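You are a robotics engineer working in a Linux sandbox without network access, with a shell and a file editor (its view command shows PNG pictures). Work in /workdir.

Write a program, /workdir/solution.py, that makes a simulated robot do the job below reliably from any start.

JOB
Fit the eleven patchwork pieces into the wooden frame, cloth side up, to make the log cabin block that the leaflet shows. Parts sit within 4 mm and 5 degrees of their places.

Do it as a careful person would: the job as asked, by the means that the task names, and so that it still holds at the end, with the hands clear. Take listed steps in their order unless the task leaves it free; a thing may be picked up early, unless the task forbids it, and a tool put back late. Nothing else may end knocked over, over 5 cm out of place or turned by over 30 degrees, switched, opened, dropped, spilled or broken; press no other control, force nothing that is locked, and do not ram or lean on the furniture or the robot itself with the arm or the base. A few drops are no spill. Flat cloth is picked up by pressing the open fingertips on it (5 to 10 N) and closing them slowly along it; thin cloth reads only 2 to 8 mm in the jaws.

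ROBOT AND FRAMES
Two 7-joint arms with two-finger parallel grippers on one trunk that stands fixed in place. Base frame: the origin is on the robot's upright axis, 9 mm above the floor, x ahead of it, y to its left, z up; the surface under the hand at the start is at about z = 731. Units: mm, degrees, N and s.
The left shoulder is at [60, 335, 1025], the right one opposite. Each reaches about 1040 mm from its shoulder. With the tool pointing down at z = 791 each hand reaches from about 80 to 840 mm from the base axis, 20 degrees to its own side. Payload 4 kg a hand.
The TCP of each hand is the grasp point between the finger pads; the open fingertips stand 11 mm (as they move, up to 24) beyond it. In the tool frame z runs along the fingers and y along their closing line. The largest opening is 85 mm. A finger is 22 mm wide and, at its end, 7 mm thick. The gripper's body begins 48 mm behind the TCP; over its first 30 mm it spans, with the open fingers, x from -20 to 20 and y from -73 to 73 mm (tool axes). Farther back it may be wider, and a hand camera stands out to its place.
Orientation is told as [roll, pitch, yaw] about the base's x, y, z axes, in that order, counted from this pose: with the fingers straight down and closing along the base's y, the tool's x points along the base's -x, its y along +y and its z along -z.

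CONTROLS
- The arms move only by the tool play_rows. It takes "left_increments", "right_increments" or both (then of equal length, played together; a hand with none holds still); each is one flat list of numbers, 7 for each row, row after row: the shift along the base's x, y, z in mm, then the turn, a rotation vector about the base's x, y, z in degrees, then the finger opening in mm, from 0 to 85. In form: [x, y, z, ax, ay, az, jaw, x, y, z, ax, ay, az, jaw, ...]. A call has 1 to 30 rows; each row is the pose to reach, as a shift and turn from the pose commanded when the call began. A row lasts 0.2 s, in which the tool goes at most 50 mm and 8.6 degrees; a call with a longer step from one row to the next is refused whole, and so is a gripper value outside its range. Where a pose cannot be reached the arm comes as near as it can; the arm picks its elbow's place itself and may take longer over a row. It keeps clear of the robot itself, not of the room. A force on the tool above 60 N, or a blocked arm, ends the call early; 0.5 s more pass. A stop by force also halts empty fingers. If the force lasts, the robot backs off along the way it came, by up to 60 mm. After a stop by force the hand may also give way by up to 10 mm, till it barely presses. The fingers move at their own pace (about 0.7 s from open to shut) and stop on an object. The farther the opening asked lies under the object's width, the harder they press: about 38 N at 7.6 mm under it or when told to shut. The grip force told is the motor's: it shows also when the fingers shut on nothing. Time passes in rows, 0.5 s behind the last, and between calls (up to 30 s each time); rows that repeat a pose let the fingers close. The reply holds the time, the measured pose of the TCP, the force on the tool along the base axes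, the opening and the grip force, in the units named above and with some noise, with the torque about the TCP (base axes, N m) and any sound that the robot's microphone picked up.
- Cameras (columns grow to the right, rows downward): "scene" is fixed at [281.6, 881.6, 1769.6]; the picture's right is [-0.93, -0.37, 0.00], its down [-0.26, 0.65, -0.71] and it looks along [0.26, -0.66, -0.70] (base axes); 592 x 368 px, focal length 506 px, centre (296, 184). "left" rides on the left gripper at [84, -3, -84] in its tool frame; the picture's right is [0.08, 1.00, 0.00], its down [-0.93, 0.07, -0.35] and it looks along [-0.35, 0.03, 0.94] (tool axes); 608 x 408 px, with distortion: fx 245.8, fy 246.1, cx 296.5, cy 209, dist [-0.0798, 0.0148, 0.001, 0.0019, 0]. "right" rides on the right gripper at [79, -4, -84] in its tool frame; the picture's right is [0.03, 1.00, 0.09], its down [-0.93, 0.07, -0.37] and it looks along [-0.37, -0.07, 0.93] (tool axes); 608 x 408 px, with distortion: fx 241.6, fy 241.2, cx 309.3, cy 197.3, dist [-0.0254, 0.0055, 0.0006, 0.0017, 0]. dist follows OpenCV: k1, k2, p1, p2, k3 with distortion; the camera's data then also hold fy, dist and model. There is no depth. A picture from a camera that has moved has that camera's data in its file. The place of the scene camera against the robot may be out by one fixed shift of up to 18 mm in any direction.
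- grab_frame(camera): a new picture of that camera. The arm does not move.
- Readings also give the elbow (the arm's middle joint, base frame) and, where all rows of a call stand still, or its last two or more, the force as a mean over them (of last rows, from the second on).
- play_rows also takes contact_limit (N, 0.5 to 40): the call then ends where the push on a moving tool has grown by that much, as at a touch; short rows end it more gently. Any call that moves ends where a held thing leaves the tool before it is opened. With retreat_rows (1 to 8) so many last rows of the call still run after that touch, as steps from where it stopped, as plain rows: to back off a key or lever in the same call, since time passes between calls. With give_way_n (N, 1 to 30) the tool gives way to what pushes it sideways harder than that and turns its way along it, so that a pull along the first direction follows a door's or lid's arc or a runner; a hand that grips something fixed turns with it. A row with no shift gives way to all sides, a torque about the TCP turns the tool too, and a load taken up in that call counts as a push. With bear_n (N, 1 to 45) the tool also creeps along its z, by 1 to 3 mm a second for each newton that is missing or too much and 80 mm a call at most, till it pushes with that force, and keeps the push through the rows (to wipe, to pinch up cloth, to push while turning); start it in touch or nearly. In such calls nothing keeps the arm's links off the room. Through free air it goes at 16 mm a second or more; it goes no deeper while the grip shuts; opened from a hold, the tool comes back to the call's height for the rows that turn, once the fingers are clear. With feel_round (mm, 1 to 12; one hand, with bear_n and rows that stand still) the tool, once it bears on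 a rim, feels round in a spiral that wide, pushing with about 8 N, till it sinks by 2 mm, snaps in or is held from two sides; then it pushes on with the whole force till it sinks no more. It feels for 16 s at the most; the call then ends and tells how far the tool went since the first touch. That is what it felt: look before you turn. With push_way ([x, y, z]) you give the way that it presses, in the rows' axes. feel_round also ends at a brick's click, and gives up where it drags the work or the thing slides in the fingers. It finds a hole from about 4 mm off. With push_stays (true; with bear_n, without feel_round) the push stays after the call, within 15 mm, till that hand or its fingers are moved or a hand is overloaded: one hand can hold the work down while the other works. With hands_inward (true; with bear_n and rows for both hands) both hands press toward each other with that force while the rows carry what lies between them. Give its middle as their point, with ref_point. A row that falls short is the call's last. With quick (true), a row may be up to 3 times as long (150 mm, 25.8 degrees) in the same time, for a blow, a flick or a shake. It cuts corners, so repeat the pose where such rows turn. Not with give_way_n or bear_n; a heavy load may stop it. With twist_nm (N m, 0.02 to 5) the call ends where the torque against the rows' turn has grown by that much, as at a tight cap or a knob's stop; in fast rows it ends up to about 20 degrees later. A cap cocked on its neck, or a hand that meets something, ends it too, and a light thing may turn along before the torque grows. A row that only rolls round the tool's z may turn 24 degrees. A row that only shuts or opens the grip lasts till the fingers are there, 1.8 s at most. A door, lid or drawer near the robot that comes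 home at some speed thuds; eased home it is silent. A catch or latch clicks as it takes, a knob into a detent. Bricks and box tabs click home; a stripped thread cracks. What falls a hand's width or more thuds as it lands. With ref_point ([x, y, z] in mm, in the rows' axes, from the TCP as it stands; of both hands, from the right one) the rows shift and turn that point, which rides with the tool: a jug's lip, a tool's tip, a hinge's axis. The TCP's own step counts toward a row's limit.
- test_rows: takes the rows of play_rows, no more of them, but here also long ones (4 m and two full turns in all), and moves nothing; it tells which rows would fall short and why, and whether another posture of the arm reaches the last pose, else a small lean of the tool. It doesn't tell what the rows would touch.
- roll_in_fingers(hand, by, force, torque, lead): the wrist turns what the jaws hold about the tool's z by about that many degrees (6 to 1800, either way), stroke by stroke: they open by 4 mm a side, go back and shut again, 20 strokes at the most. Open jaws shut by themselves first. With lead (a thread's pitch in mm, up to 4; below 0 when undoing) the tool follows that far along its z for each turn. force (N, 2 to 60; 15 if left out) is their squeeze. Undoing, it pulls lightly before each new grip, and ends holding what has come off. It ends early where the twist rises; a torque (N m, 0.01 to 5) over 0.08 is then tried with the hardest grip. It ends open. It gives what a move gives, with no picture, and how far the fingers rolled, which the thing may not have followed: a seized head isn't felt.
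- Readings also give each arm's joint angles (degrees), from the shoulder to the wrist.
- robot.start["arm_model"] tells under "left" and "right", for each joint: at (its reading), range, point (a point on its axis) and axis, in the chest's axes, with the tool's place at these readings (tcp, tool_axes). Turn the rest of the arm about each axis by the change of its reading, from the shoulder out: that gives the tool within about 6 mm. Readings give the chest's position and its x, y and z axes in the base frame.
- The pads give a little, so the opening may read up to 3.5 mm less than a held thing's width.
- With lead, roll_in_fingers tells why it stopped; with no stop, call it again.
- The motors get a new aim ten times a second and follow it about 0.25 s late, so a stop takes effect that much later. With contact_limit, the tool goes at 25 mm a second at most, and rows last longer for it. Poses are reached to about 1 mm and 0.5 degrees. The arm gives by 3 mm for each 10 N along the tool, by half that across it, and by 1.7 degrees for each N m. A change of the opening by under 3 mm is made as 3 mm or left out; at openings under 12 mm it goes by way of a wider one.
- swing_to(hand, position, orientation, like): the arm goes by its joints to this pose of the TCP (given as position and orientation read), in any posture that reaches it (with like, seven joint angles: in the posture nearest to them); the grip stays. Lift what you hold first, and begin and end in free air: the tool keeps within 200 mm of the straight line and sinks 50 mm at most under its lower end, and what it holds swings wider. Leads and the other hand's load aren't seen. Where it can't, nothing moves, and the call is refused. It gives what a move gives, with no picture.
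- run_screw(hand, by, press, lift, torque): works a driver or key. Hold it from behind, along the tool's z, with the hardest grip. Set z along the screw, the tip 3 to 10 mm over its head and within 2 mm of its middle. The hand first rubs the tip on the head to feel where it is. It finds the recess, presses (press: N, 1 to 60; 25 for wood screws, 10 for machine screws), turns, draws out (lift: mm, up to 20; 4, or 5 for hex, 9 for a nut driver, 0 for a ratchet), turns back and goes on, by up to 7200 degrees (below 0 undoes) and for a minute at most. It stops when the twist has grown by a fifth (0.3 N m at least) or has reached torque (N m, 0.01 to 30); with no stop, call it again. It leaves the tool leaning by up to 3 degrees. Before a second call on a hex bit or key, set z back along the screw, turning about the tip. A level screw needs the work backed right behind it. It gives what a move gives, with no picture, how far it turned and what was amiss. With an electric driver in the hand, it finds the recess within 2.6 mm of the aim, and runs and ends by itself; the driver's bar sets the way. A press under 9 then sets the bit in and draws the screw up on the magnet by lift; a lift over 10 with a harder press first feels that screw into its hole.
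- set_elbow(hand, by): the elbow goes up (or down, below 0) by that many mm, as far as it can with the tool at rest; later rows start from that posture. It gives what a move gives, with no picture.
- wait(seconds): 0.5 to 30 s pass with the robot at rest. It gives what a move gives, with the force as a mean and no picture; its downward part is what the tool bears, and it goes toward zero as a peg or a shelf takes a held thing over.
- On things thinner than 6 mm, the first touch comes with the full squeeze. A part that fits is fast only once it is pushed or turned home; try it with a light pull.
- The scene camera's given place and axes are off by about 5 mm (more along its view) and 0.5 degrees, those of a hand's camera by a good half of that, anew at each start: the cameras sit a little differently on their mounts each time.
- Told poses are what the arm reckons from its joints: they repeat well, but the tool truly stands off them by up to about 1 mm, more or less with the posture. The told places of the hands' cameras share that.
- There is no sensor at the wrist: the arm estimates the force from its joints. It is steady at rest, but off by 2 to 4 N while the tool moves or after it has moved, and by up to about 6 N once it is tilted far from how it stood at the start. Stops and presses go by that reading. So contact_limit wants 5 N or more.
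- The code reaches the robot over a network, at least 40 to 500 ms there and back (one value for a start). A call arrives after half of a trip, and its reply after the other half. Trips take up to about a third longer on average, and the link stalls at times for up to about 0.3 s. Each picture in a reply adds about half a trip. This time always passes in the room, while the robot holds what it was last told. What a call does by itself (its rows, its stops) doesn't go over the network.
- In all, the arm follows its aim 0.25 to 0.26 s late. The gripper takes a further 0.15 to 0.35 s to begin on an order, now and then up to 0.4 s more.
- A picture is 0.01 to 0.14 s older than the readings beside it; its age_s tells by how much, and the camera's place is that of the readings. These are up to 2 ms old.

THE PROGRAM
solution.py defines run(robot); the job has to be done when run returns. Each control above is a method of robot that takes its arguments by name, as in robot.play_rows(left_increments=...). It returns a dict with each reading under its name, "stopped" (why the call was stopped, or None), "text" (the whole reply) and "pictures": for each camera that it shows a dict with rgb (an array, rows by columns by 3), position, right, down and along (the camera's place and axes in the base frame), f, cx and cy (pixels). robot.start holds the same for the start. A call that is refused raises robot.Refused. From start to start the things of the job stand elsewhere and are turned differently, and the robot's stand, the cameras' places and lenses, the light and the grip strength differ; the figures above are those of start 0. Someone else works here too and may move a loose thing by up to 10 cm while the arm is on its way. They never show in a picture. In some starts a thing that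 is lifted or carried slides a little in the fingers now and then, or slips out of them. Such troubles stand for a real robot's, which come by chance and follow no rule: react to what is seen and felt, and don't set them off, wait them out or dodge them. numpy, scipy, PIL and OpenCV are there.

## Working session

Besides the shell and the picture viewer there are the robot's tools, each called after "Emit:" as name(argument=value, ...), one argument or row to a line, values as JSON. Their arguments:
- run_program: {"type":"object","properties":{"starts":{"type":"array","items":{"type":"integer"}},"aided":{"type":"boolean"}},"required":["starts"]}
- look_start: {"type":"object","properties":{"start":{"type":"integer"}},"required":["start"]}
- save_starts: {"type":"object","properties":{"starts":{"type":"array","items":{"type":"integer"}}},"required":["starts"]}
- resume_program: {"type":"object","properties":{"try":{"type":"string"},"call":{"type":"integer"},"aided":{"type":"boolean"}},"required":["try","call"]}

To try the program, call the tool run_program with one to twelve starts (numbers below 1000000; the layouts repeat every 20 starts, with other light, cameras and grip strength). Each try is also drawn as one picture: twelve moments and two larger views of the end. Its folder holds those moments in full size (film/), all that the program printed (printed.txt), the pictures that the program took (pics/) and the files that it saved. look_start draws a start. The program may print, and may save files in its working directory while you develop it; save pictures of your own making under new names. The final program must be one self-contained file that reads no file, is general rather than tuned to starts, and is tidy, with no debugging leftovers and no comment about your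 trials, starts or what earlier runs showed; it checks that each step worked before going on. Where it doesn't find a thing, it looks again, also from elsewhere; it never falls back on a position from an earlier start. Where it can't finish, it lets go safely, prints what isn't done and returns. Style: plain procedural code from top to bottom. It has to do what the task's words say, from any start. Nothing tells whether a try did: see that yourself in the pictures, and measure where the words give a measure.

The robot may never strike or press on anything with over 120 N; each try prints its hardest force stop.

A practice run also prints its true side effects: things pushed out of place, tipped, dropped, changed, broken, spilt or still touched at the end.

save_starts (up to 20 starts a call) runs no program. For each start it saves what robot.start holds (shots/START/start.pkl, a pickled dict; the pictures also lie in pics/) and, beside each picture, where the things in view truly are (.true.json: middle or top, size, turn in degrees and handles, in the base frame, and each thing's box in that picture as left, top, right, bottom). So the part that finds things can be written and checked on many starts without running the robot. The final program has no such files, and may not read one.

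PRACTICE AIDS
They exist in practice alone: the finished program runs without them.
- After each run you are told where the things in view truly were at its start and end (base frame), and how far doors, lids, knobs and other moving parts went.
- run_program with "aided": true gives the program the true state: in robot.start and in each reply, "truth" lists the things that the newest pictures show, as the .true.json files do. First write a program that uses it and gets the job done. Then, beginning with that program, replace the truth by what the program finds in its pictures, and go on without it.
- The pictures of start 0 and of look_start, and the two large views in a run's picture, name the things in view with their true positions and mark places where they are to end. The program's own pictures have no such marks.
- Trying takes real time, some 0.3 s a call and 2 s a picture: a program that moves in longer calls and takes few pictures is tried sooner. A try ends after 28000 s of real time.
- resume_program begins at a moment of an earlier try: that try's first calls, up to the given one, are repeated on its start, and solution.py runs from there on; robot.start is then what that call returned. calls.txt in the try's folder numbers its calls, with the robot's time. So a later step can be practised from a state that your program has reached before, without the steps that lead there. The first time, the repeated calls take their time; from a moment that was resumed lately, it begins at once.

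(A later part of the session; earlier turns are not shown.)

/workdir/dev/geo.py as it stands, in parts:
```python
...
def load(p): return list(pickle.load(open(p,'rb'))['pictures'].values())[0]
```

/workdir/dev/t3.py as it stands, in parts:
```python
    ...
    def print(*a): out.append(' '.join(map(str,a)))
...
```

```bash
cd /workdir && cp solution.py dev/final_v1.py && ls runs/031_start224 runs/031_start224/film && ls runs/031_start224/pics | tail -5
```

```text
runs/031_start224:
calls.txt
film
film.png
pics
printed.txt
solution.py

runs/031_start224/film:
00_0s.png
01_29s.png
02_73s.png
03_114s.png
04_160s.png
05_200s.png
06_285s.png
07_385s.png
08_538s.png
09_676s.png
10_880s.png
11_975s.png
531_left.png
534_left.json
534_left.png
543_left.json
543_left.png
```

View /workdir/runs/031_start224/film.png

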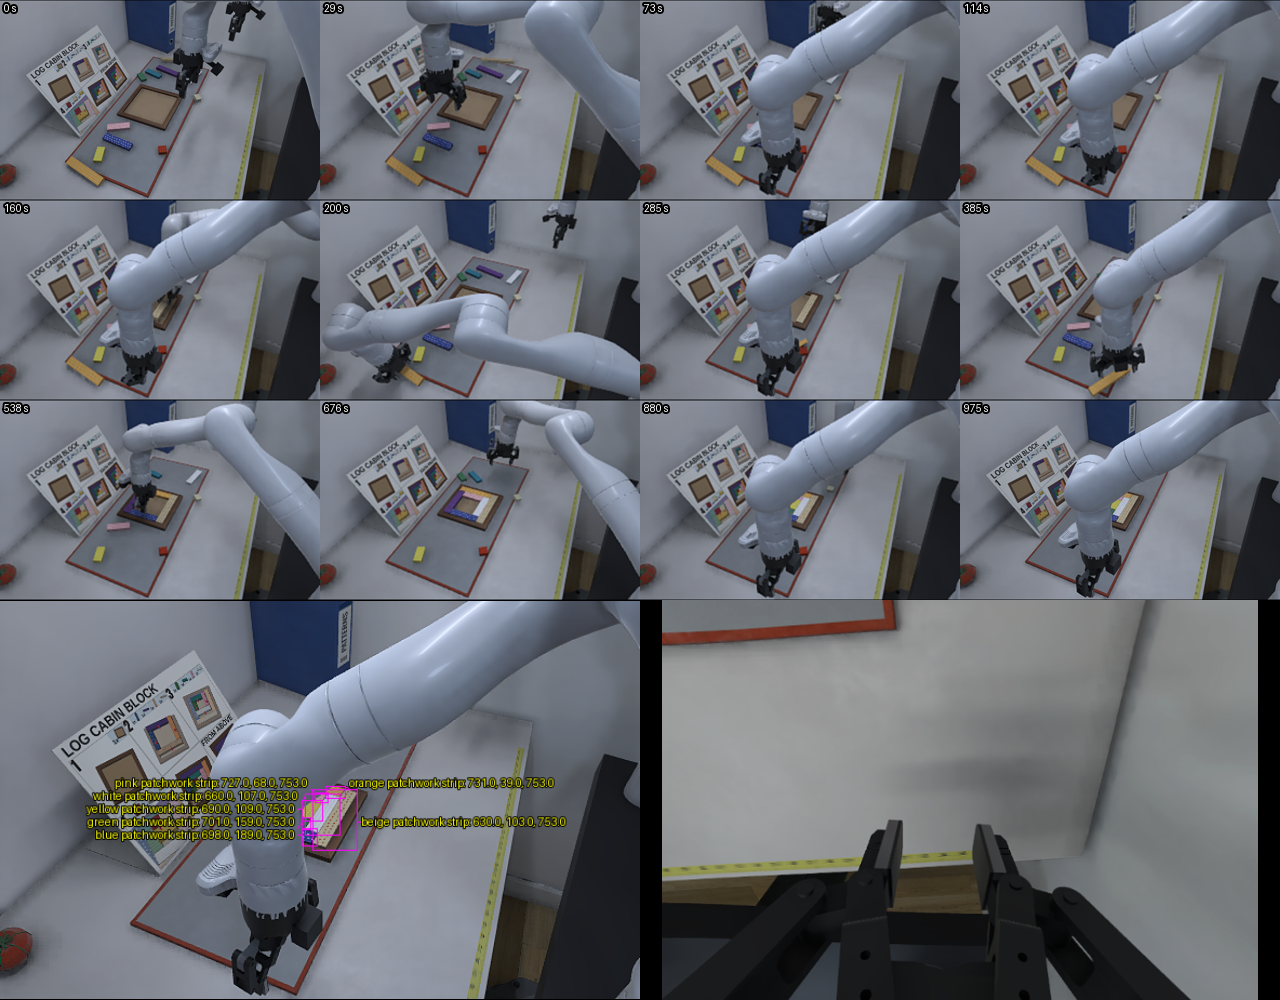

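```bash
cd /workdir && cat > dev/ends.py <<'EOF'
import sys, glob, os, re
import numpy as np, cv2
run = sys.argv[1]
tiles = []
for d in sorted(glob.glob(f"/workdir/runs/{run}_start*")):
    pics = sorted(glob.glob(d + "/pics/*.png"), key=lambda p: int(os.path.basename(p).split("_")[0]))
    im = cv2.imread(pics[-1])
    h, w = im.shape[:2]
    im = im[0:300, w // 2 - 170:w // 2 + 170]
    im = cv2.resize(im, (374, 330), interpolation=cv2.INTER_CUBIC)
    cv2.putText(im, d.split("start")[-1], (4, 18), 0, 0.6, (0, 255, 255), 2)
    tiles.append(im)
while len(tiles) % 4:
    tiles.append(np.zeros_like(tiles[0]))
cv2.imwrite("/workdir/dev/v.png", np.vstack([np.hstack(tiles[i:i + 4]) for i in range(0, len(tiles), 4)]))
EOF
python3 dev/ends.py 031
```

```text
(no output)
```

View /workdir/dev/v.png

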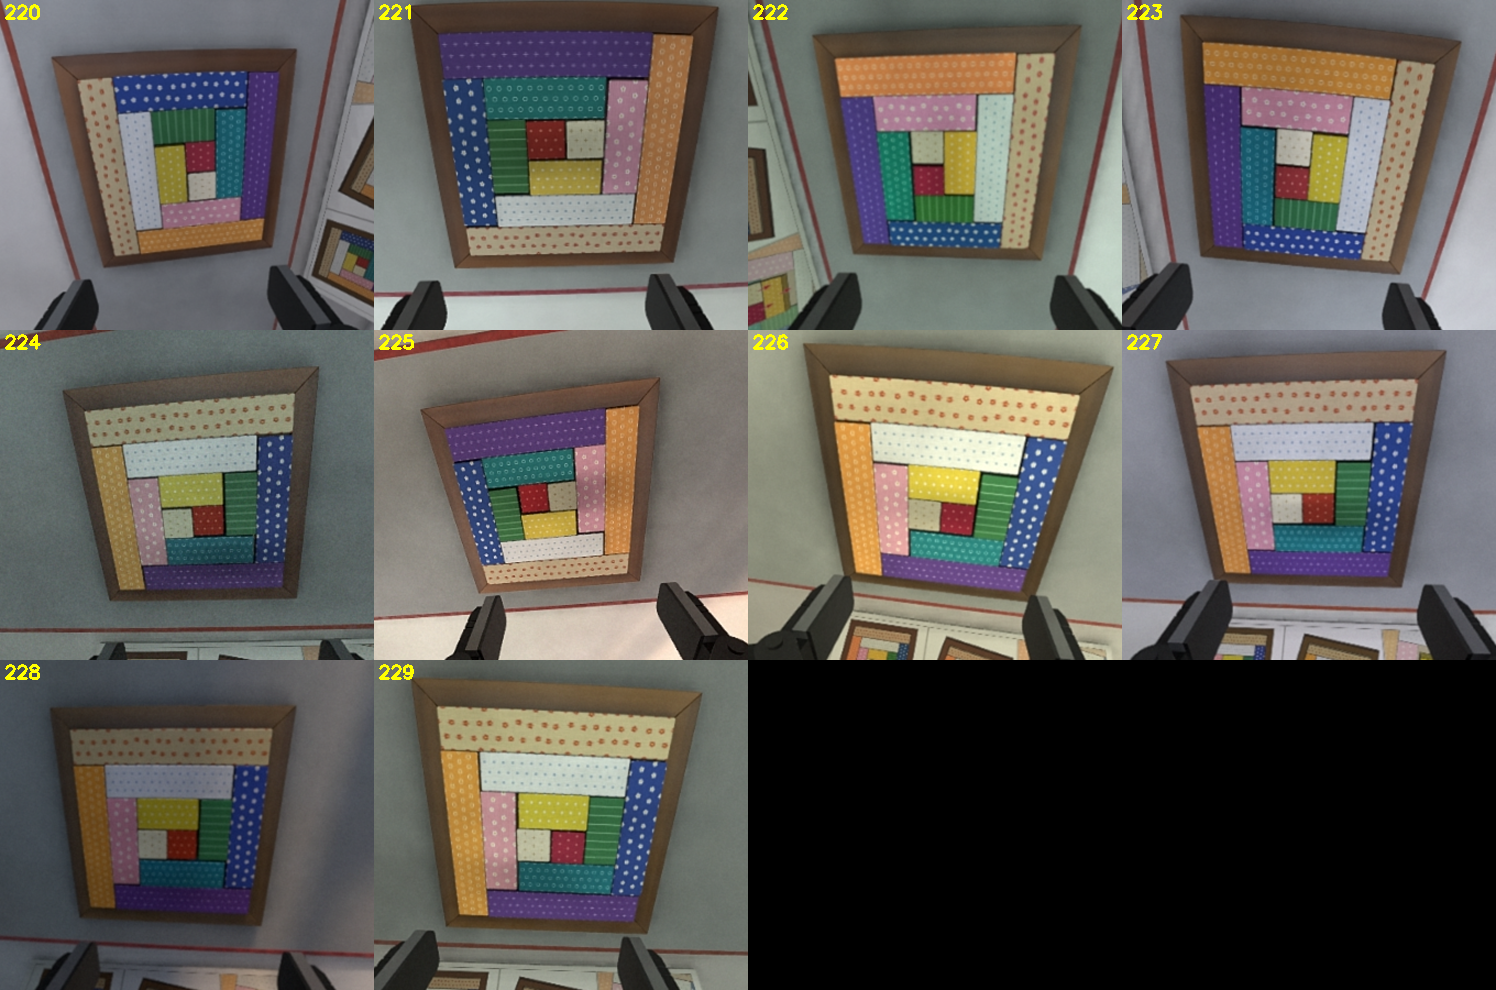

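Emit:
run_program(
  starts=[58,230,231,232,233,234,235,236,237,238,239],
)

```text
start 58: the program ran to its end; ended at 767 s after 419 calls; force stops 0; side effects: none; picture: runs/032_start58/film.png
truly, at the start (base frame, mm): red patchwork square middle [548.0, -180.0, 751.0], turned 128.0 degrees; cream patchwork square middle [540.0, 302.0, 751.0], turned -84.0 degrees; yellow patchwork strip middle [834.0, -105.0, 751.0], turned -80.0 degrees; green patchwork strip middle [780.0, 330.0, 751.0], turned -100.0 degrees; teal patchwork strip middle [777.0, -229.0, 751.0], turned -178.0 degrees; pink patchwork strip middle [667.0, 136.0, 751.0], turned 36.0 degrees; white patchwork strip middle [669.0, 207.0, 751.0], turned 23.0 degrees; blue patchwork strip middle [562.0, -276.0, 751.0], turned -12.0 degrees; purple patchwork strip middle [610.0, 324.0, 751.0], turned 133.0 degrees; orange patchwork strip middle [742.0, -306.0, 751.0], turned -176.0 degrees; beige patchwork strip middle [736.0, -358.0, 751.0], turned -172.0 degrees; wooden block frame middle [684.0, -22.0, 750.0], turned -84.0 degrees; red-edged project board middle [684.0, -22.0, 738.0], turned -84.0 degrees
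truly, at the end (base frame, mm): red patchwork square middle [696.0, -3.0, 756.0], turned 96.0 degrees; cream patchwork square middle [700.0, -36.0, 756.0], turned -174.0 degrees; yellow patchwork strip middle [665.0, -23.0, 756.0], turned -84.0 degrees; green patchwork strip middle [677.0, 30.0, 756.0], turned -174.0 degrees; teal patchwork strip middle [730.0, 0.0, 756.0], turned -84.0 degrees; pink patchwork strip middle [703.0, -68.0, 756.0], turned 6.0 degrees; white patchwork strip middle [633.0, -25.0, 756.0], turned 96.0 degrees; blue patchwork strip middle [674.0, 62.0, 756.0], turned 6.0 degrees; purple patchwork strip middle [763.0, 5.0, 756.0], turned -84.0 degrees; orange patchwork strip middle [706.0, -100.0, 756.0], turned -174.0 degrees; beige patchwork strip middle [601.0, -28.0, 756.0], turned -84.0 degrees; case middle [602.0, 724.0, 758.0], turned -84.0 degrees
Trouble: the yellow piece slipped out of the fingers
Trouble: the yellow piece slipped out of the fingers
All eleven pieces are fitted.

start 230: the program ran to its end; ended at 735 s after 340 calls; force stops 0; side effects: none; picture: runs/032_start230/film.png
truly, at the start (base frame, mm): red patchwork square middle [551.0, 214.0, 750.0], turned -150.0 degrees; cream patchwork square middle [476.0, -146.0, 745.0], turned 84.0 degrees; yellow patchwork strip middle [686.0, 388.0, 745.0], turned 10.0 degrees; green patchwork strip middle [622.0, -190.0, 750.0], turned 49.0 degrees; teal patchwork strip middle [726.0, -233.0, 750.0], turned -25.0 degrees; pink patchwork strip middle [781.0, 173.0, 750.0], turned 134.0 degrees; white patchwork strip middle [663.0, 238.0, 750.0], turned -116.0 degrees; blue patchwork strip middle [561.0, -258.0, 750.0], turned -70.0 degrees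; purple patchwork strip middle [613.0, 303.0, 750.0], turned -91.0 degrees; orange patchwork strip middle [694.0, -300.0, 750.0], turned 177.0 degrees; beige patchwork strip middle [702.0, -357.0, 750.0], turned -6.0 degrees; wooden block frame middle [648.0, -11.0, 749.0], turned -88.0 degrees; red-edged project board middle [648.0, -11.0, 738.0], turned -88.0 degrees
truly, at the end (base frame, mm): red patchwork square middle [656.0, 2.0, 754.0], turned -178.0 degrees; cream patchwork square middle [660.0, -27.0, 754.0], turned 92.0 degrees; yellow patchwork strip middle [627.0, -12.0, 754.0], turned -88.0 degrees; green patchwork strip middle [642.0, 34.0, 754.0], turned -177.0 degrees; teal patchwork strip middle [689.0, 5.0, 754.0], turned -88.0 degrees; pink patchwork strip middle [660.0, -57.0, 754.0], turned -178.0 degrees; white patchwork strip middle [598.0, -14.0, 754.0], turned -88.0 degrees; blue patchwork strip middle [640.0, 64.0, 754.0], turned 2.0 degrees; purple patchwork strip middle [718.0, 6.0, 754.0], turned -88.0 degrees; orange patchwork strip middle [662.0, -86.0, 754.0], turned -178.0 degrees; beige patchwork strip middle [568.0, -15.0, 754.0], turned 92.0 degrees; case middle [611.0, 738.0, 759.0], turned -88.0 degrees; pattern binder middle [887.0, -536.0, 903.0], turned -95.0 degrees
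All eleven pieces are fitted.

start 231: the program ran to its end; ended at 674 s after 352 calls; force stops 0; side effects: none; picture: runs/032_start231/film.png
truly, at the start (base frame, mm): red patchwork square middle [489.0, 81.0, 757.0], turned 82.0 degrees; cream patchwork square middle [534.0, -228.0, 757.0], turned -89.0 degrees; yellow patchwork strip middle [797.0, 205.0, 756.0], turned 127.0 degrees; green patchwork strip middle [731.0, -240.0, 757.0], turned -5.0 degrees; teal patchwork strip middle [733.0, -299.0, 757.0], turned -21.0 degrees; pink patchwork strip middle [607.0, 95.0, 757.0], turned -170.0 degrees; white patchwork strip middle [631.0, 328.0, 754.0], turned -64.0 degrees; blue patchwork strip middle [512.0, -324.0, 757.0], turned 133.0 degrees; purple patchwork strip middle [577.0, 238.0, 757.0], turned 159.0 degrees; orange patchwork strip middle [684.0, -350.0, 757.0], turned -14.0 degrees; beige patchwork strip middle [660.0, -424.0, 757.0], turned -178.0 degrees; wooden block frame middle [633.0, -75.0, 756.0], turned -89.0 degrees; red-edged project board middle [633.0, -75.0, 744.0], turned -89.0 degrees
truly, at the end (base frame, mm): red patchwork square middle [650.0, -56.0, 762.0], turned 91.0 degrees; cream patchwork square middle [650.0, -91.0, 762.0], turned 1.0 degrees; yellow patchwork strip middle [616.0, -72.0, 762.0], turned 91.0 degrees; green patchwork strip middle [632.0, -20.0, 762.0], turned 1.0 degrees; teal patchwork strip middle [687.0, -56.0, 762.0], turned -89.0 degrees; pink patchwork strip middle [651.0, -125.0, 762.0], turned -179.0 degrees; white patchwork strip middle [582.0, -75.0, 762.0], turned -89.0 degrees; blue patchwork strip middle [632.0, 14.0, 762.0], turned -179.0 degrees; purple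 patchwork strip middle [720.0, -53.0, 762.0], turned -89.0 degrees; orange patchwork strip middle [654.0, -158.0, 762.0], turned 1.0 degrees; beige patchwork strip middle [548.0, -74.0, 762.0], turned -89.0 degrees; orange thread reel middle [401.0, 646.0, 757.0], turned -89.0 degrees; case middle [609.0, 675.0, 765.0], turned -89.0 degrees; pattern binder middle [889.0, -610.0, 891.0], turned -89.0 degrees; tomato pincushion middle [905.0, 333.0, 760.0]
All eleven pieces are fitted.

start 232: the program ran to its end; ended at 659 s after 349 calls; force stops 0; side effects: none; picture: runs/032_start232/film.png
truly, at the start (base frame, mm): red patchwork square middle [571.0, 332.0, 751.0], turned 179.0 degrees; cream patchwork square middle [494.0, -96.0, 751.0], turned -33.0 degrees; yellow patchwork strip middle [775.0, 300.0, 751.0], turned 90.0 degrees; green patchwork strip middle [627.0, -194.0, 751.0], turned -142.0 degrees; teal patchwork strip middle [786.0, 182.0, 751.0], turned 35.0 degrees; pink patchwork strip middle [733.0, -250.0, 751.0], turned 171.0 degrees; white patchwork strip middle [657.0, 194.0, 751.0], turned -167.0 degrees; blue patchwork strip middle [522.0, -244.0, 751.0], turned 72.0 degrees; purple patchwork strip middle [596.0, 273.0, 751.0], turned 27.0 degrees; orange patchwork strip middle [674.0, -324.0, 751.0], turned 16.0 degrees; beige patchwork strip middle [752.0, -378.0, 751.0], turned -2.0 degrees; wooden block frame middle [650.0, -19.0, 750.0], turned -90.0 degrees; red-edged project board middle [650.0, -19.0, 739.0], turned -90.0 degrees
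truly, at the end (base frame, mm): red patchwork square middle [660.0, 0.0, 756.0], turned -179.0 degrees; cream patchwork square middle [662.0, -32.0, 756.0], turned 92.0 degrees; yellow patchwork strip middle [629.0, -17.0, 756.0], turned 91.0 degrees; green patchwork strip middle [644.0, 31.0, 756.0], turned 1.0 degrees; teal patchwork strip middle [693.0, -1.0, 756.0], turned -89.0 degrees; pink patchwork strip middle [662.0, -64.0, 756.0], turned -179.0 degrees; white patchwork strip middle [598.0, -18.0, 756.0], turned -89.0 degrees; blue patchwork strip middle [646.0, 62.0, 756.0], turned -179.0 degrees; purple patchwork strip middle [724.0, 0.0, 756.0], turned 91.0 degrees; orange patchwork strip middle [662.0, -94.0, 756.0], turned -179.0 degrees; beige patchwork strip middle [567.0, -17.0, 756.0], turned 91.0 degrees; pattern binder middle [865.0, -528.0, 895.0], turned -110.0 degrees
All eleven pieces are fitted.

start 233: the program ran to its end; ended at 667 s after 321 calls; force stops 0; side effects: none; picture: runs/032_start233/film.png
truly, at the start (base frame, mm): red patchwork square middle [552.0, 252.0, 753.0], turned -23.0 degrees; cream patchwork square middle [511.0, -56.0, 753.0], turned -178.0 degrees; yellow patchwork strip middle [825.0, 31.0, 753.0], turned -63.0 degrees; green patchwork strip middle [747.0, 304.0, 753.0], turned 6.0 degrees; teal patchwork strip middle [782.0, 190.0, 753.0], turned 82.0 degrees; pink patchwork strip middle [747.0, -231.0, 753.0], turned -148.0 degrees; white patchwork strip middle [678.0, 221.0, 753.0], turned 2.0 degrees; blue patchwork strip middle [509.0, -260.0, 753.0], turned 34.0 degrees; purple patchwork strip middle [689.0, 343.0, 753.0], turned -173.0 degrees; orange patchwork strip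 middle [690.0, -307.0, 753.0], turned 137.0 degrees; beige patchwork strip middle [650.0, -381.0, 753.0], turned 128.0 degrees; wooden block frame middle [664.0, -12.0, 752.0], turned -88.0 degrees; red-edged project board middle [664.0, -12.0, 740.0], turned -88.0 degrees
truly, at the end (base frame, mm): red patchwork square middle [679.0, 4.0, 758.0], turned -88.0 degrees; cream patchwork square middle [681.0, -28.0, 758.0], turned -178.0 degrees; yellow patchwork strip middle [647.0, -13.0, 758.0], turned -88.0 degrees; green patchwork strip middle [662.0, 38.0, 758.0], turned 2.0 degrees; teal patchwork strip middle [714.0, 7.0, 758.0], turned 93.0 degrees; pink patchwork strip middle [682.0, -60.0, 758.0], turned 2.0 degrees; white patchwork strip middle [615.0, -14.0, 758.0], turned -88.0 degrees; blue patchwork strip middle [661.0, 70.0, 758.0], turned -178.0 degrees; purple patchwork strip middle [746.0, 9.0, 758.0], turned -88.0 degrees; orange patchwork strip middle [685.0, -92.0, 758.0], turned -178.0 degrees; beige patchwork strip middle [583.0, -14.0, 758.0], turned 92.0 degrees; case middle [622.0, 773.0, 762.0], turned -85.0 degrees; pattern binder middle [909.0, -539.0, 903.0], turned -90.0 degrees
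All eleven pieces are fitted.

start 234: the program ran to its end; ended at 660 s after 350 calls; force stops 0; side effects: none; picture: runs/032_start234/film.png
truly, at the start (base frame, mm): red patchwork square middle [540.0, -85.0, 763.0], turned -142.0 degrees; cream patchwork square middle [529.0, -360.0, 763.0], turned 7.0 degrees; yellow patchwork strip middle [871.0, 123.0, 762.0], turned 1.0 degrees; green patchwork strip middle [686.0, -272.0, 763.0], turned -166.0 degrees; teal patchwork strip middle [721.0, 52.0, 763.0], turned 17.0 degrees; pink patchwork strip middle [762.0, -336.0, 763.0], turned 150.0 degrees; white patchwork strip middle [772.0, 219.0, 763.0], turned -177.0 degrees; blue patchwork strip middle [603.0, -329.0, 763.0], turned 163.0 degrees; purple patchwork strip middle [672.0, 146.0, 763.0], turned 156.0 degrees; orange patchwork strip middle [722.0, -417.0, 763.0], turned -3.0 degrees; beige patchwork strip middle [712.0, -494.0, 763.0], turned -163.0 degrees
truly, at the end (base frame, mm): red patchwork square middle [711.0, -103.0, 768.0], turned 178.0 degrees; cream patchwork square middle [711.0, -134.0, 768.0], turned 88.0 degrees; yellow patchwork strip middle [679.0, -116.0, 768.0], turned 88.0 degrees; green patchwork strip middle [697.0, -68.0, 768.0], turned 178.0 degrees; teal patchwork strip middle [745.0, -104.0, 768.0], turned 88.0 degrees; pink patchwork strip middle [709.0, -165.0, 768.0], turned 178.0 degrees; white patchwork strip middle [648.0, -114.0, 768.0], turned 88.0 degrees; blue patchwork strip middle [698.0, -37.0, 768.0], turned 178.0 degrees; purple patchwork strip middle [776.0, -104.0, 768.0], turned 88.0 degrees; orange patchwork strip middle [708.0, -196.0, 768.0], turned -2.0 degrees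; beige patchwork strip middle [617.0, -113.0, 768.0], turned -92.0 degrees; pattern binder middle [907.0, -644.0, 915.0], turned -105.0 degrees
Trouble: the yellow piece slipped out of the fingers
All eleven pieces are fitted.

start 235: the program ran to its end; ended at 707 s after 351 calls; force stops 0; side effects: none; picture: runs/032_start235/film.png
truly, at the start (base frame, mm): red patchwork square middle [482.0, 230.0, 765.0], turned 137.0 degrees; cream patchwork square middle [477.0, -86.0, 756.0], turned -83.0 degrees; yellow patchwork strip middle [643.0, 170.0, 765.0], turned 171.0 degrees; green patchwork strip middle [557.0, 360.0, 765.0], turned -170.0 degrees; teal patchwork strip middle [756.0, -180.0, 765.0], turned -165.0 degrees; pink patchwork strip middle [799.0, 133.0, 765.0], turned -96.0 degrees; white patchwork strip middle [728.0, 376.0, 765.0], turned -149.0 degrees; blue patchwork strip middle [605.0, -188.0, 765.0], turned 153.0 degrees; purple patchwork strip middle [696.0, 271.0, 765.0], turned 138.0 degrees; orange patchwork strip middle [673.0, -277.0, 765.0], turned 14.0 degrees; beige patchwork strip middle [716.0, -355.0, 765.0], turned 169.0 degrees; wooden block frame middle [651.0, 13.0, 764.0], turned -86.0 degrees; red-edged project board middle [651.0, 13.0, 753.0], turned -86.0 degrees
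truly, at the end (base frame, mm): red patchwork square middle [664.0, 28.0, 770.0], turned 94.0 degrees; cream patchwork square middle [667.0, -3.0, 770.0], turned -85.0 degrees; yellow patchwork strip middle [634.0, 12.0, 770.0], turned 95.0 degrees; green patchwork strip middle [648.0, 60.0, 770.0], turned -175.0 degrees; teal patchwork strip middle [697.0, 31.0, 770.0], turned -85.0 degrees; pink patchwork strip middle [669.0, -33.0, 770.0], turned -175.0 degrees; white patchwork strip middle [604.0, 10.0, 770.0], turned -85.0 degrees; blue patchwork strip middle [644.0, 91.0, 770.0], turned -175.0 degrees; purple patchwork strip middle [728.0, 35.0, 770.0], turned 95.0 degrees; orange patchwork strip middle [673.0, -64.0, 770.0], turned 5.0 degrees; beige patchwork strip middle [573.0, 7.0, 770.0], turned -85.0 degrees; orange thread reel middle [374.0, 695.0, 767.0], turned -47.0 degrees; case middle [577.0, 814.0, 774.0], turned -71.0 degrees; pattern binder middle [933.0, -509.0, 920.0], turned -86.0 degrees
Trouble: the yellow piece slipped out of the fingers
All eleven pieces are fitted.

start 236: the program ran to its end; ended at 680 s after 362 calls; force stops 0; side effects: none; picture: runs/032_start236/film.png
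truly, at the start (base frame, mm): red patchwork square middle [572.0, -49.0, 765.0], turned 150.0 degrees; cream patchwork square middle [559.0, 17.0, 765.0], turned 145.0 degrees; yellow patchwork strip middle [773.0, 394.0, 765.0], turned -85.0 degrees; green patchwork strip middle [816.0, -36.0, 765.0], turned -7.0 degrees; teal patchwork strip middle [781.0, 309.0, 765.0], turned -166.0 degrees; pink patchwork strip middle [826.0, -98.0, 765.0], turned 6.0 degrees; white patchwork strip middle [643.0, 362.0, 765.0], turned 177.0 degrees; blue patchwork strip middle [582.0, -158.0, 765.0], turned 112.0 degrees; purple patchwork strip middle [592.0, 445.0, 765.0], turned 37.0 degrees; orange patchwork strip middle [763.0, -178.0, 765.0], turned 176.0 degrees; beige patchwork strip middle [785.0, -246.0, 765.0], turned -157.0 degrees; wooden block frame middle [690.0, 117.0, 764.0], turned -80.0 degrees; red-edged project board middle [690.0, 117.0, 752.0], turned -80.0 degrees
truly, at the end (base frame, mm): red patchwork square middle [700.0, 136.0, 770.0], turned 100.0 degrees; cream patchwork square middle [706.0, 102.0, 770.0], turned 100.0 degrees; yellow patchwork strip middle [671.0, 112.0, 770.0], turned -80.0 degrees; green patchwork strip middle [679.0, 166.0, 770.0], turned 10.0 degrees; teal patchwork strip middle [734.0, 142.0, 770.0], turned -80.0 degrees; pink patchwork strip middle [713.0, 70.0, 770.0], turned 10.0 degrees; white patchwork strip middle [639.0, 108.0, 770.0], turned 100.0 degrees; blue patchwork strip middle [672.0, 198.0, 770.0], turned -170.0 degrees; purple patchwork strip middle [766.0, 148.0, 770.0], turned 100.0 degrees; orange patchwork strip middle [719.0, 39.0, 770.0], turned -170.0 degrees; beige patchwork strip middle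 [607.0, 102.0, 770.0], turned -80.0 degrees
All eleven pieces are fitted.

start 237: the program ran to its end; ended at 786 s after 356 calls; force stops 0; side effects: none; picture: runs/032_start237/film.png
truly, at the start (base frame, mm): red patchwork square middle [571.0, 116.0, 751.0], turned -48.0 degrees; cream patchwork square middle [532.0, 10.0, 751.0], turned 27.0 degrees; yellow patchwork strip middle [708.0, 311.0, 751.0], turned 6.0 degrees; green patchwork strip middle [665.0, -280.0, 751.0], turned -91.0 degrees; teal patchwork strip middle [836.0, -38.0, 751.0], turned -100.0 degrees; pink patchwork strip middle [777.0, -295.0, 751.0], turned -178.0 degrees; white patchwork strip middle [669.0, 158.0, 751.0], turned 178.0 degrees; blue patchwork strip middle [496.0, -265.0, 749.0], turned 91.0 degrees; purple patchwork strip middle [673.0, -355.0, 751.0], turned 166.0 degrees; orange patchwork strip middle [752.0, 245.0, 751.0], turned -170.0 degrees; beige patchwork strip middle [642.0, -434.0, 751.0], turned -174.0 degrees; wooden block frame middle [681.0, -64.0, 750.0], turned -94.0 degrees; red-edged project board middle [681.0, -64.0, 738.0], turned -94.0 degrees
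truly, at the end (base frame, mm): red patchwork square middle [697.0, -47.0, 757.0], turned -95.0 degrees; cream patchwork square middle [693.0, -82.0, 757.0], turned -5.0 degrees; yellow patchwork strip middle [661.0, -60.0, 757.0], turned 85.0 degrees; green patchwork strip middle [682.0, -11.0, 757.0], turned -5.0 degrees; teal patchwork strip middle [731.0, -51.0, 757.0], turned -95.0 degrees; pink patchwork strip middle [692.0, -115.0, 757.0], turned 175.0 degrees; white patchwork strip middle [628.0, -59.0, 757.0], turned 85.0 degrees; blue patchwork strip middle [686.0, 22.0, 757.0], turned 175.0 degrees; purple patchwork strip middle [764.0, -53.0, 757.0], turned 85.0 degrees; orange patchwork strip middle [688.0, -148.0, 757.0], turned 175.0 degrees; beige patchwork strip middle [595.0, -56.0, 757.0], turned -95.0 degrees; pattern binder middle [890.0, -563.0, 895.0], turned -93.0 degrees
All eleven pieces are fitted.

start 238: the program ran to its end; ended at 874 s after 388 calls; force stops 0; side effects: none; picture: runs/032_start238/film.png
truly, at the start (base frame, mm): red patchwork square middle [548.0, -180.0, 751.0], turned 128.0 degrees; cream patchwork square middle [540.0, 302.0, 751.0], turned -84.0 degrees; yellow patchwork strip middle [834.0, -105.0, 751.0], turned -80.0 degrees; green patchwork strip middle [780.0, 330.0, 751.0], turned -100.0 degrees; teal patchwork strip middle [777.0, -229.0, 751.0], turned -178.0 degrees; pink patchwork strip middle [667.0, 136.0, 751.0], turned 36.0 degrees; white patchwork strip middle [669.0, 207.0, 751.0], turned 23.0 degrees; blue patchwork strip middle [562.0, -276.0, 751.0], turned -12.0 degrees; purple patchwork strip middle [610.0, 324.0, 751.0], turned 133.0 degrees; orange patchwork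 strip middle [742.0, -306.0, 751.0], turned -176.0 degrees; beige patchwork strip middle [736.0, -358.0, 751.0], turned -172.0 degrees; wooden block frame middle [684.0, -22.0, 750.0], turned -84.0 degrees; red-edged project board middle [684.0, -22.0, 738.0], turned -84.0 degrees
truly, at the end (base frame, mm): red patchwork square middle [697.0, -2.0, 756.0], turned -174.0 degrees; cream patchwork square middle [700.0, -34.0, 756.0], turned -174.0 degrees; yellow patchwork strip middle [666.0, -21.0, 756.0], turned -84.0 degrees; green patchwork strip middle [678.0, 32.0, 756.0], turned -174.0 degrees; teal patchwork strip middle [731.0, 2.0, 756.0], turned -84.0 degrees; pink patchwork strip middle [704.0, -66.0, 756.0], turned 6.0 degrees; white patchwork strip middle [634.0, -23.0, 756.0], turned 96.0 degrees; blue patchwork strip middle [675.0, 64.0, 756.0], turned -174.0 degrees; purple patchwork strip middle [763.0, 6.0, 756.0], turned -84.0 degrees; orange patchwork strip middle [707.0, -98.0, 756.0], turned -174.0 degrees; beige patchwork strip middle [602.0, -26.0, 756.0], turned -84.0 degrees; case middle [602.0, 724.0, 758.0], turned -84.0 degrees
All eleven pieces are fitted.

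start 239: the program ran to its end; ended at 640 s after 321 calls; force stops 0; side effects: none; picture: runs/032_start239/film.png
truly, at the start (base frame, mm): red patchwork square middle [584.0, 433.0, 765.0], turned 167.0 degrees; cream patchwork square middle [552.0, 95.0, 765.0], turned -27.0 degrees; yellow patchwork strip middle [676.0, 446.0, 765.0], turned -79.0 degrees; green patchwork strip middle [795.0, -62.0, 765.0], turned 7.0 degrees; teal patchwork strip middle [839.0, -145.0, 765.0], turned -23.0 degrees; pink patchwork strip middle [725.0, 246.0, 765.0], turned 7.0 degrees; white patchwork strip middle [684.0, 321.0, 765.0], turned 179.0 degrees; blue patchwork strip middle [638.0, -229.0, 765.0], turned 80.0 degrees; purple patchwork strip middle [720.0, -137.0, 765.0], turned 133.0 degrees; orange patchwork strip middle [624.0, 373.0, 765.0], turned 176.0 degrees; beige patchwork strip middle [771.0, -268.0, 765.0], turned -172.0 degrees; wooden block frame middle [712.0, 85.0, 764.0], turned -83.0 degrees; red-edged project board middle [712.0, 85.0, 752.0], turned -83.0 degrees
truly, at the end (base frame, mm): red patchwork square middle [727.0, 101.0, 770.0], turned 97.0 degrees; cream patchwork square middle [730.0, 68.0, 770.0], turned -83.0 degrees; yellow patchwork strip middle [694.0, 84.0, 770.0], turned -83.0 degrees; green patchwork strip middle [707.0, 136.0, 770.0], turned 7.0 degrees; teal patchwork strip middle [762.0, 107.0, 770.0], turned 96.0 degrees; pink patchwork strip middle [735.0, 35.0, 770.0], turned 7.0 degrees; white patchwork strip middle [661.0, 78.0, 770.0], turned 97.0 degrees; blue patchwork strip middle [703.0, 170.0, 770.0], turned -173.0 degrees; purple patchwork strip middle [796.0, 111.0, 770.0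], turned 97.0 degrees; orange patchwork strip middle [740.0, 1.0, 770.0], turned -173.0 degrees; beige patchwork strip middle [628.0, 75.0, 770.0], turned -83.0 degrees
All eleven pieces are fitted.
```

```bash
cd /workdir && python3 dev/ends.py 032 && cat > dev/measure.py <<'EOF'
import numpy as np
# order: red cream yellow green teal pink white blue purple orange beige ; x, y, yaw at the end
ideal = np.array([(.5,.5),(.5,-.5),(-.5,0),(0,1.5),(1.5,.5),(.5,-1.5),(-1.5,0),(0,2.5),(2.5,.5),(.5,-2.5),(-2.5,0)])
D = {
220:((687,-59,-97),"701 -43 -95 699 -76 85 666 -58 -95 687 -10 175 733 -48 -95 695 -109 175 635 -53 85 691 22 175 766 -50 84 692 -141 -5 603 -51 85"),
221:((655,-52,-94),"672 -39 87 669 -72 -93 638 -53 -94 660 -7 -4 704 -42 -94 666 -104 -4 607 -51 -94 662 24 -4 735 -46 86 664 -135 176 576 -49 -94"),
222:(None,"731 -71 -101 725 -105 -101 697 -82 79 722 -37 -11 764 -80 -101 720 -136 169 666 -76 79 728 -7 169 794 -85 -101 714 -166 169 636 -70 79"),
223:((625,3,-89),"640 20 -179 640 -14 1 608 4 -89 623 52 1 674 20 91 641 -47 1 576 1 91 624 84 -179 706 19 -89 642 -78 1 544 2 -89"),
224:((710,113,-82),"718 128 97 724 98 7 690 109 -83 701 159 7 750 132 -83 727 68 7 660 107 97 698 189 -173 780 138 -83 731 39 7 630 103 -83"),
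225:((682,-47,-84),"696 -29 -84 698 -60 -174 664 -46 96 675 2 6 726 -24 95 702 -91 -174 634 -49 -84 673 33 6 757 -22 96 704 -121 6 604 -53 96"),
226:(None,"684 -44 -93 682 -77 177 649 -58 87 672 -7 -3 720 -44 87 682 -111 -3 616 -56 -93 672 26 -3 753 -47 -93 681 -144 -3 583 -53 -93"),
227:((669,68,-89),"682 84 2 683 52 -179 651 68 91 668 117 2 716 85 91 684 21 -179 620 67 -89 665 148 1 747 86 91 686 -10 -179 588 67 91"),
228:((643,67,-91),"659 81 -91 659 50 -1 627 67 -91 644 115 -1 692 81 89 658 20 179 597 68 89 645 146 179 723 81 -91 658 -11 -1 566 69 -91"),
229:((648,76,-88),"663 91 -179 663 55 -178 628 73 -88 644 125 -178 697 92 -89 663 21 -179 594 72 -89 644 159 -179 732 91 -89 665 -13 1 560 71 -89"),
58:((684,-22,-84),"696 -3 96 700 -36 -174 665 -23 -84 677 30 -174 730 0 -84 703 -68 6 633 -25 96 674 62 6 763 5 -84 706 -100 -174 601 -28 -84"),
230:((648,-11,-88),"656 2 -178 660 -27 92 627 -12 -88 642 34 -177 689 5 -88 660 -57 -178 598 -14 -88 640 64 2 718 6 -88 662 -86 -178 568 -15 92"),
231:((633,-75,-89),"650 -56 91 650 -91 1 616 -72 91 632 -20 1 687 -56 -89 651 -125 -179 582 -75 -89 632 14 -179 720 -53 -89 654 -158 1 548 -74 -89"),
232:((650,-19,-90),"660 0 -179 662 -32 92 629 -17 91 644 31 1 693 -1 -89 662 -64 -179 598 -18 -89 646 62 -179 724 0 91 662 -94 -179 567 -17 91"),
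233:((664,-12,-88),"679 4 -88 681 -28 -178 647 -13 -88 662 38 2 714 7 93 682 -60 2 615 -14 -88 661 70 -178 746 9 -88 685 -92 -178 583 -14 92"),
234:(None,"711 -103 178 711 -134 88 679 -116 88 697 -68 178 745 -104 88 709 -165 178 648 -114 88 698 -37 178 776 -104 88 708 -196 -2 617 -113 -92"),
235:((651,13,-86),"664 28 94 667 -3 -85 634 12 95 648 60 -175 697 31 -85 669 -33 -175 604 10 -85 644 91 -175 728 35 95 673 -64 5 573 7 -85"),
236:((690,117,-80),"700 136 100 706 102 100 671 112 -80 679 166 10 734 142 -80 713 70 10 639 108 100 672 198 -170 766 148 100 719 39 -170 607 102 -80"),
237:((681,-64,-94),"697 -47 -95 693 -82 -5 661 -60 85 682 -11 -5 731 -51 -95 692 -115 175 628 -59 85 686 22 175 764 -53 85 688 -148 175 595 -56 -95"),
238:((684,-22,-84),"697 -2 -174 700 -34 -174 666 -21 -84 678 32 -174 731 2 -84 704 -66 6 634 -23 96 675 64 -174 763 6 -84 707 -98 -174 602 -26 -84"),
239:((712,85,-83),"727 101 97 730 68 -83 694 84 -83 707 136 7 762 107 96 735 35 7 661 78 97 703 170 -173 796 111 97 740 1 -173 628 75 -83"),
}
q = ideal @ [1, 1j]
for s, (frame, t) in D.items():
    a = np.array(t.split(), float).reshape(-1, 3); p = a[:, :2] @ [1, 1j]
    (k, c) = np.linalg.lstsq(np.stack([q, np.ones(11)], 1), p, rcond=None)[0]
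    yaw = np.degrees(np.angle(k)); e = np.abs(p - k * q - c)
    print(s, f"pitch {abs(k):.1f} worst {e.max():.1f} mm (piece {e.argmax()}) {np.abs((a[:,2]-yaw+45)%90-45).max():.1f} deg",
          f"block middle {abs(c-complex(*frame[:2])):.1f} mm from the frame's first middle" if frame else "")
EOF
python3 dev/measure.py; cmp solution.py dev/final_v1.py && echo same; grep -nE "DBG|dbg|truth|open\(|imwrite|pickle|\.save|start [0-9]" solution.py; awk 'length>120{print FILENAME": "FNR": "length}' solution.py; python3 -m pyflakes solution.py 2>&1 | head
```

```text
220 pitch 32.5 worst 1.5 mm (piece 2) 0.6 deg block middle 3.7 mm from the frame's first middle
221 pitch 31.8 worst 1.2 mm (piece 0) 1.9 deg block middle 2.7 mm from the frame's first middle
222 pitch 31.9 worst 1.8 mm (piece 0) 0.0 deg 
223 pitch 32.6 worst 1.5 mm (piece 2) 0.4 deg block middle 0.6 mm from the frame's first middle
224 pitch 30.7 worst 2.0 mm (piece 0) 0.1 deg block middle 4.0 mm from the frame's first middle
225 pitch 31.3 worst 1.6 mm (piece 0) 0.7 deg block middle 2.2 mm from the frame's first middle
226 pitch 34.0 worst 1.9 mm (piece 3) 0.3 deg 
227 pitch 31.9 worst 1.7 mm (piece 3) 0.8 deg block middle 1.5 mm from the frame's first middle
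228 pitch 31.4 worst 1.5 mm (piece 0) 0.2 deg block middle 0.7 mm from the frame's first middle
229 pitch 34.5 worst 0.9 mm (piece 1) 0.9 deg block middle 3.9 mm from the frame's first middle
58 pitch 32.9 worst 1.2 mm (piece 2) 0.5 deg block middle 2.6 mm from the frame's first middle
230 pitch 30.2 worst 2.5 mm (piece 0) 0.7 deg block middle 4.8 mm from the frame's first middle
231 pitch 34.6 worst 2.3 mm (piece 4) 0.1 deg block middle 2.2 mm from the frame's first middle
232 pitch 31.4 worst 1.3 mm (piece 7) 1.4 deg block middle 5.2 mm from the frame's first middle
233 pitch 32.8 worst 1.7 mm (piece 0) 0.6 deg block middle 0.5 mm from the frame's first middle
234 pitch 31.8 worst 1.8 mm (piece 0) 0.5 deg 
235 pitch 31.4 worst 1.8 mm (piece 0) 0.8 deg block middle 0.5 mm from the frame's first middle
236 pitch 33.1 worst 1.5 mm (piece 2) 0.5 deg block middle 2.5 mm from the frame's first middle
237 pitch 33.9 worst 1.4 mm (piece 2) 0.2 deg block middle 2.8 mm from the frame's first middle
238 pitch 32.8 worst 1.5 mm (piece 0) 0.6 deg block middle 3.7 mm from the frame's first middle
239 pitch 34.3 worst 2.2 mm (piece 0) 0.7 deg block middle 0.9 mm from the frame's first middle
same
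solution.py: 109: 122
solution.py: 895: 122
solution.py: 902: 125
solution.py: 1018: 121
solution.py: 1357: 122
solution.py: 1518: 123
solution.py: 1819: 121
solution.py: 1858: 123
python3.13: No module named pyflakes
```

View /workdir/dev/v.png

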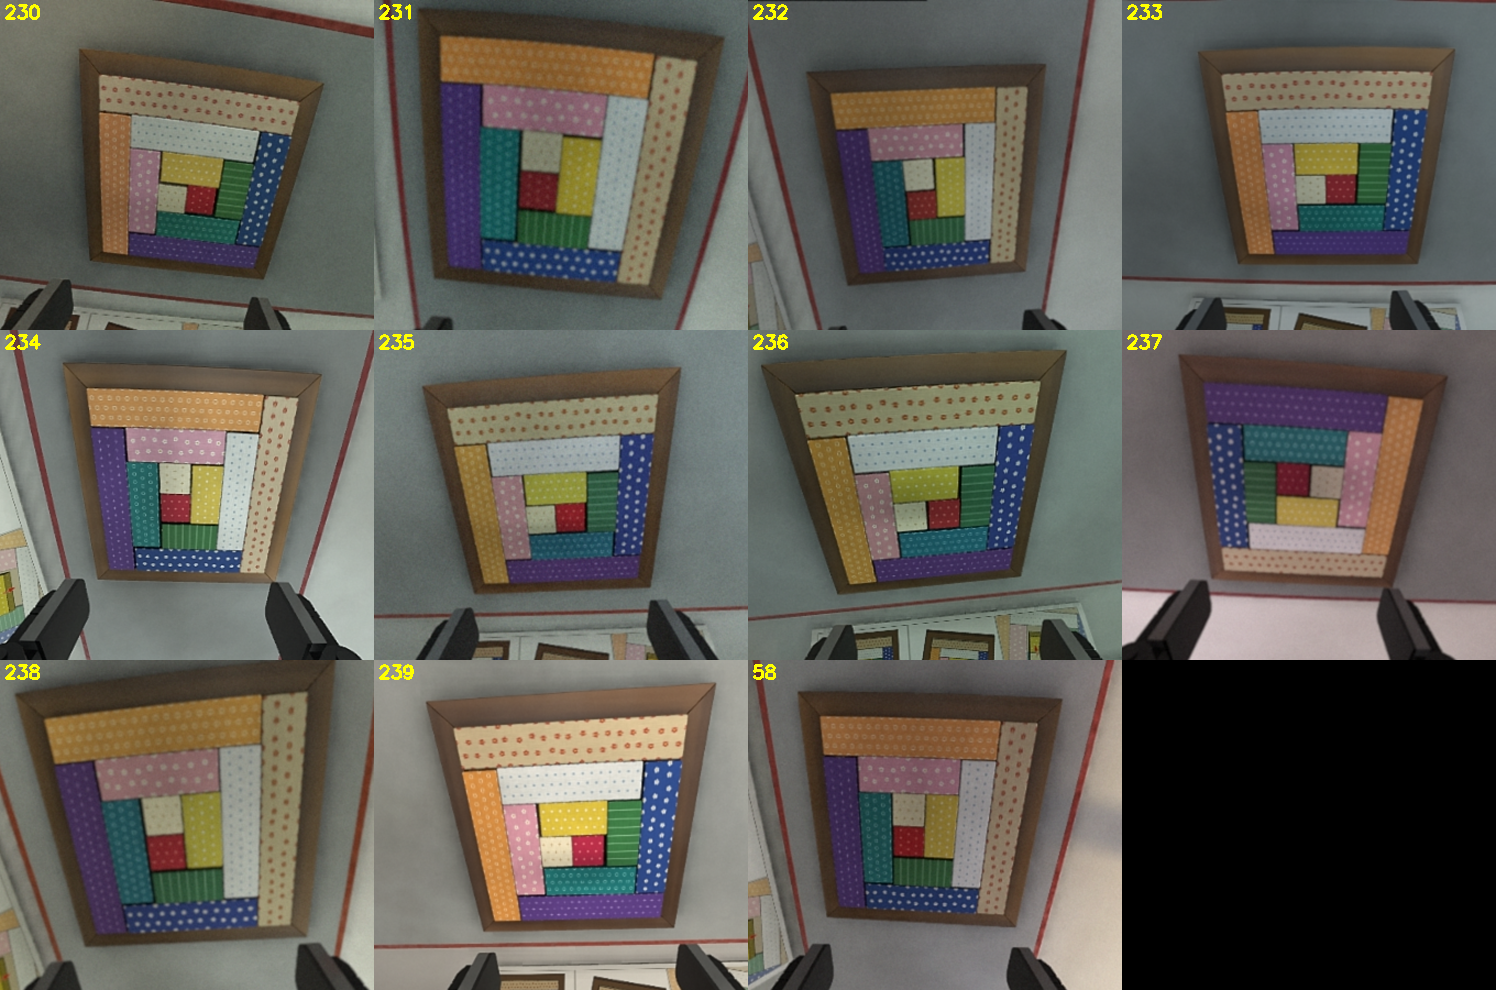

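```bash
cd /workdir && cat > dev/leafs.py <<'EOF'
import glob, json, os
import numpy as np, cv2
tiles = []
for d in sorted(glob.glob("/workdir/runs/03[12]_start2*")):
    best = None
    for j in glob.glob(d + "/pics/*.json"):
        b = os.path.basename(j)
        if "scene" in b or "true" in b or int(b.split("_")[0]) > 90: continue
        c = json.load(open(j))
        if "along" in c and (best is None or c["along"][0] + c["position"][0] / 1000 > best[0]):
            best = (c["along"][0] + c["position"][0] / 1000, j)
    im = cv2.imread(best[1][:-5] + ".png")[0:230, 110:500]
    cv2.putText(im, d.split("start")[-1], (4, 222), 0, 0.6, (0, 255, 255), 2)
    tiles.append(im)
cv2.imwrite("/workdir/dev/v.png", np.vstack([np.hstack(tiles[i:i + 4]) for i in range(0, 20, 4)]))
EOF
python3 dev/leafs.py; cat > dev/unused.py <<'EOF'
import ast, collections
src = open("/workdir/solution.py").read(); tree = ast.parse(src)
loads = collections.Counter(n.id for n in ast.walk(tree) if isinstance(n, ast.Name) and isinstance(n.ctx, ast.Load))
top = set()
for n in tree.body:
    if isinstance(n, (ast.FunctionDef, ast.ClassDef)): names = [n.name]
    elif isinstance(n, ast.Assign): names = [m.id for t in n.targets for m in ast.walk(t) if isinstance(m, ast.Name)]
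    elif isinstance(n, (ast.Import, ast.ImportFrom)): names = [a.asname or a.name for a in n.names]
    else: names = []
    top |= set(names)
    for m in names:
        if not loads[m] and m != "run": print("unused top", m)
for f in tree.body:
    if isinstance(f, ast.FunctionDef):
        st = {n.id for n in ast.walk(f) if isinstance(n, ast.Name) and isinstance(n.ctx, ast.Store)} | {a.arg for a in f.args.args}
        ld = {n.id for n in ast.walk(f) if isinstance(n, ast.Name) and isinstance(n.ctx, ast.Load)}
        if st - ld - {"_"}: print("unused in", f.name, st - ld - {"_"})
        if st & top: print("shadows in", f.name, st & top)
EOF
python3 dev/unused.py; awk 'length>120{print FNR": "$0}' solution.py; cat dev/ed.py; grep -n "done" dev/p*.py
```

```text
shadows in edge_profile {'rise'}
shadows in heights {'rise'}
unused in grasps {'name'}
shadows in best_slide {'behind'}
unused in push {'done'}
109:     slope = np.arctan2(line[2], level) - np.arccos((length ** 2 + FOREARM ** 2 - UPPER_ARM ** 2) / (2 * length * FOREARM))
895:         rolled = [fit_from(job, name, face, views, top @ turn(x=roll) @ shift(z=-fit.half[2]), 8.0) for roll in (-25, 25)]
902:     return max(fits, key=lambda fit: fit.conviction + 0.1 * fit.level + 0.06 * (fit.face == "cloth") + 0.04 * (fit is piece))
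1018:         balls += [(0, side * (half + 12), tip - 50, 18), (0, side * (half / 2 + 32), -64, 22), (55, side * 25, -180, 35)]
1357:     ceiling = max([job.board[2, 3] + 24] + [carried(pose, CORNERS * half)[:, 2].max() for pose, half in piece_boxes(job)])
1518:         job.frame, job.unit, job.fix = search_frame(job, job.views, job.board[2, 3]), 32.0, dict.fromkeys(HANDS, np.eye(4))
1819:     boxes = [(pose, half + 2) for pose, half in piece_boxes(job) + [(view.tool @ inverse(job.held.hold), job.held.half)]]
1858:     if not move(job, hand, dipped, dipped, touching, touching, level, down, step=2.5, swing=2.0, tries=2, contact_limit=7):
import re
def sub(path,old,new,count=1):
    s=open(path).read()
    assert s.count(old)>=1,('missing',old)
    assert count!=1 or s.count(old)==1,('many',old)
    open(path,'w').write(s.replace(old,new))
def fn(path,name,new):
    s=open(path).read()
    a=s.index('def '+name+'(')
    m=re.search(r'\n\n\n',s[a:]); b=a+m.start() if m else len(s.rstrip('\n'))
    if not new: b+=3
    open(path,'w').write(s[:a]+new.strip('\n')+s[b:])
dev/p1.py:28:    """A step cannot be done."""
dev/p7.py:115:    done = down and move(job, hand, end, step=4, contact_limit=12)
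dev/p7.py:116:    note(job, 'push stopped', down, (measured(job, hand) - (end if down else start))[:3, 3]) if not done else None  # DBG
dev/p7.py:295:    """Take the next step with a piece: into its place if that can be done, or else toward where it can."""
dev/p8.py:29:    """Carry out a step; if it cannot be done, say why."""
```

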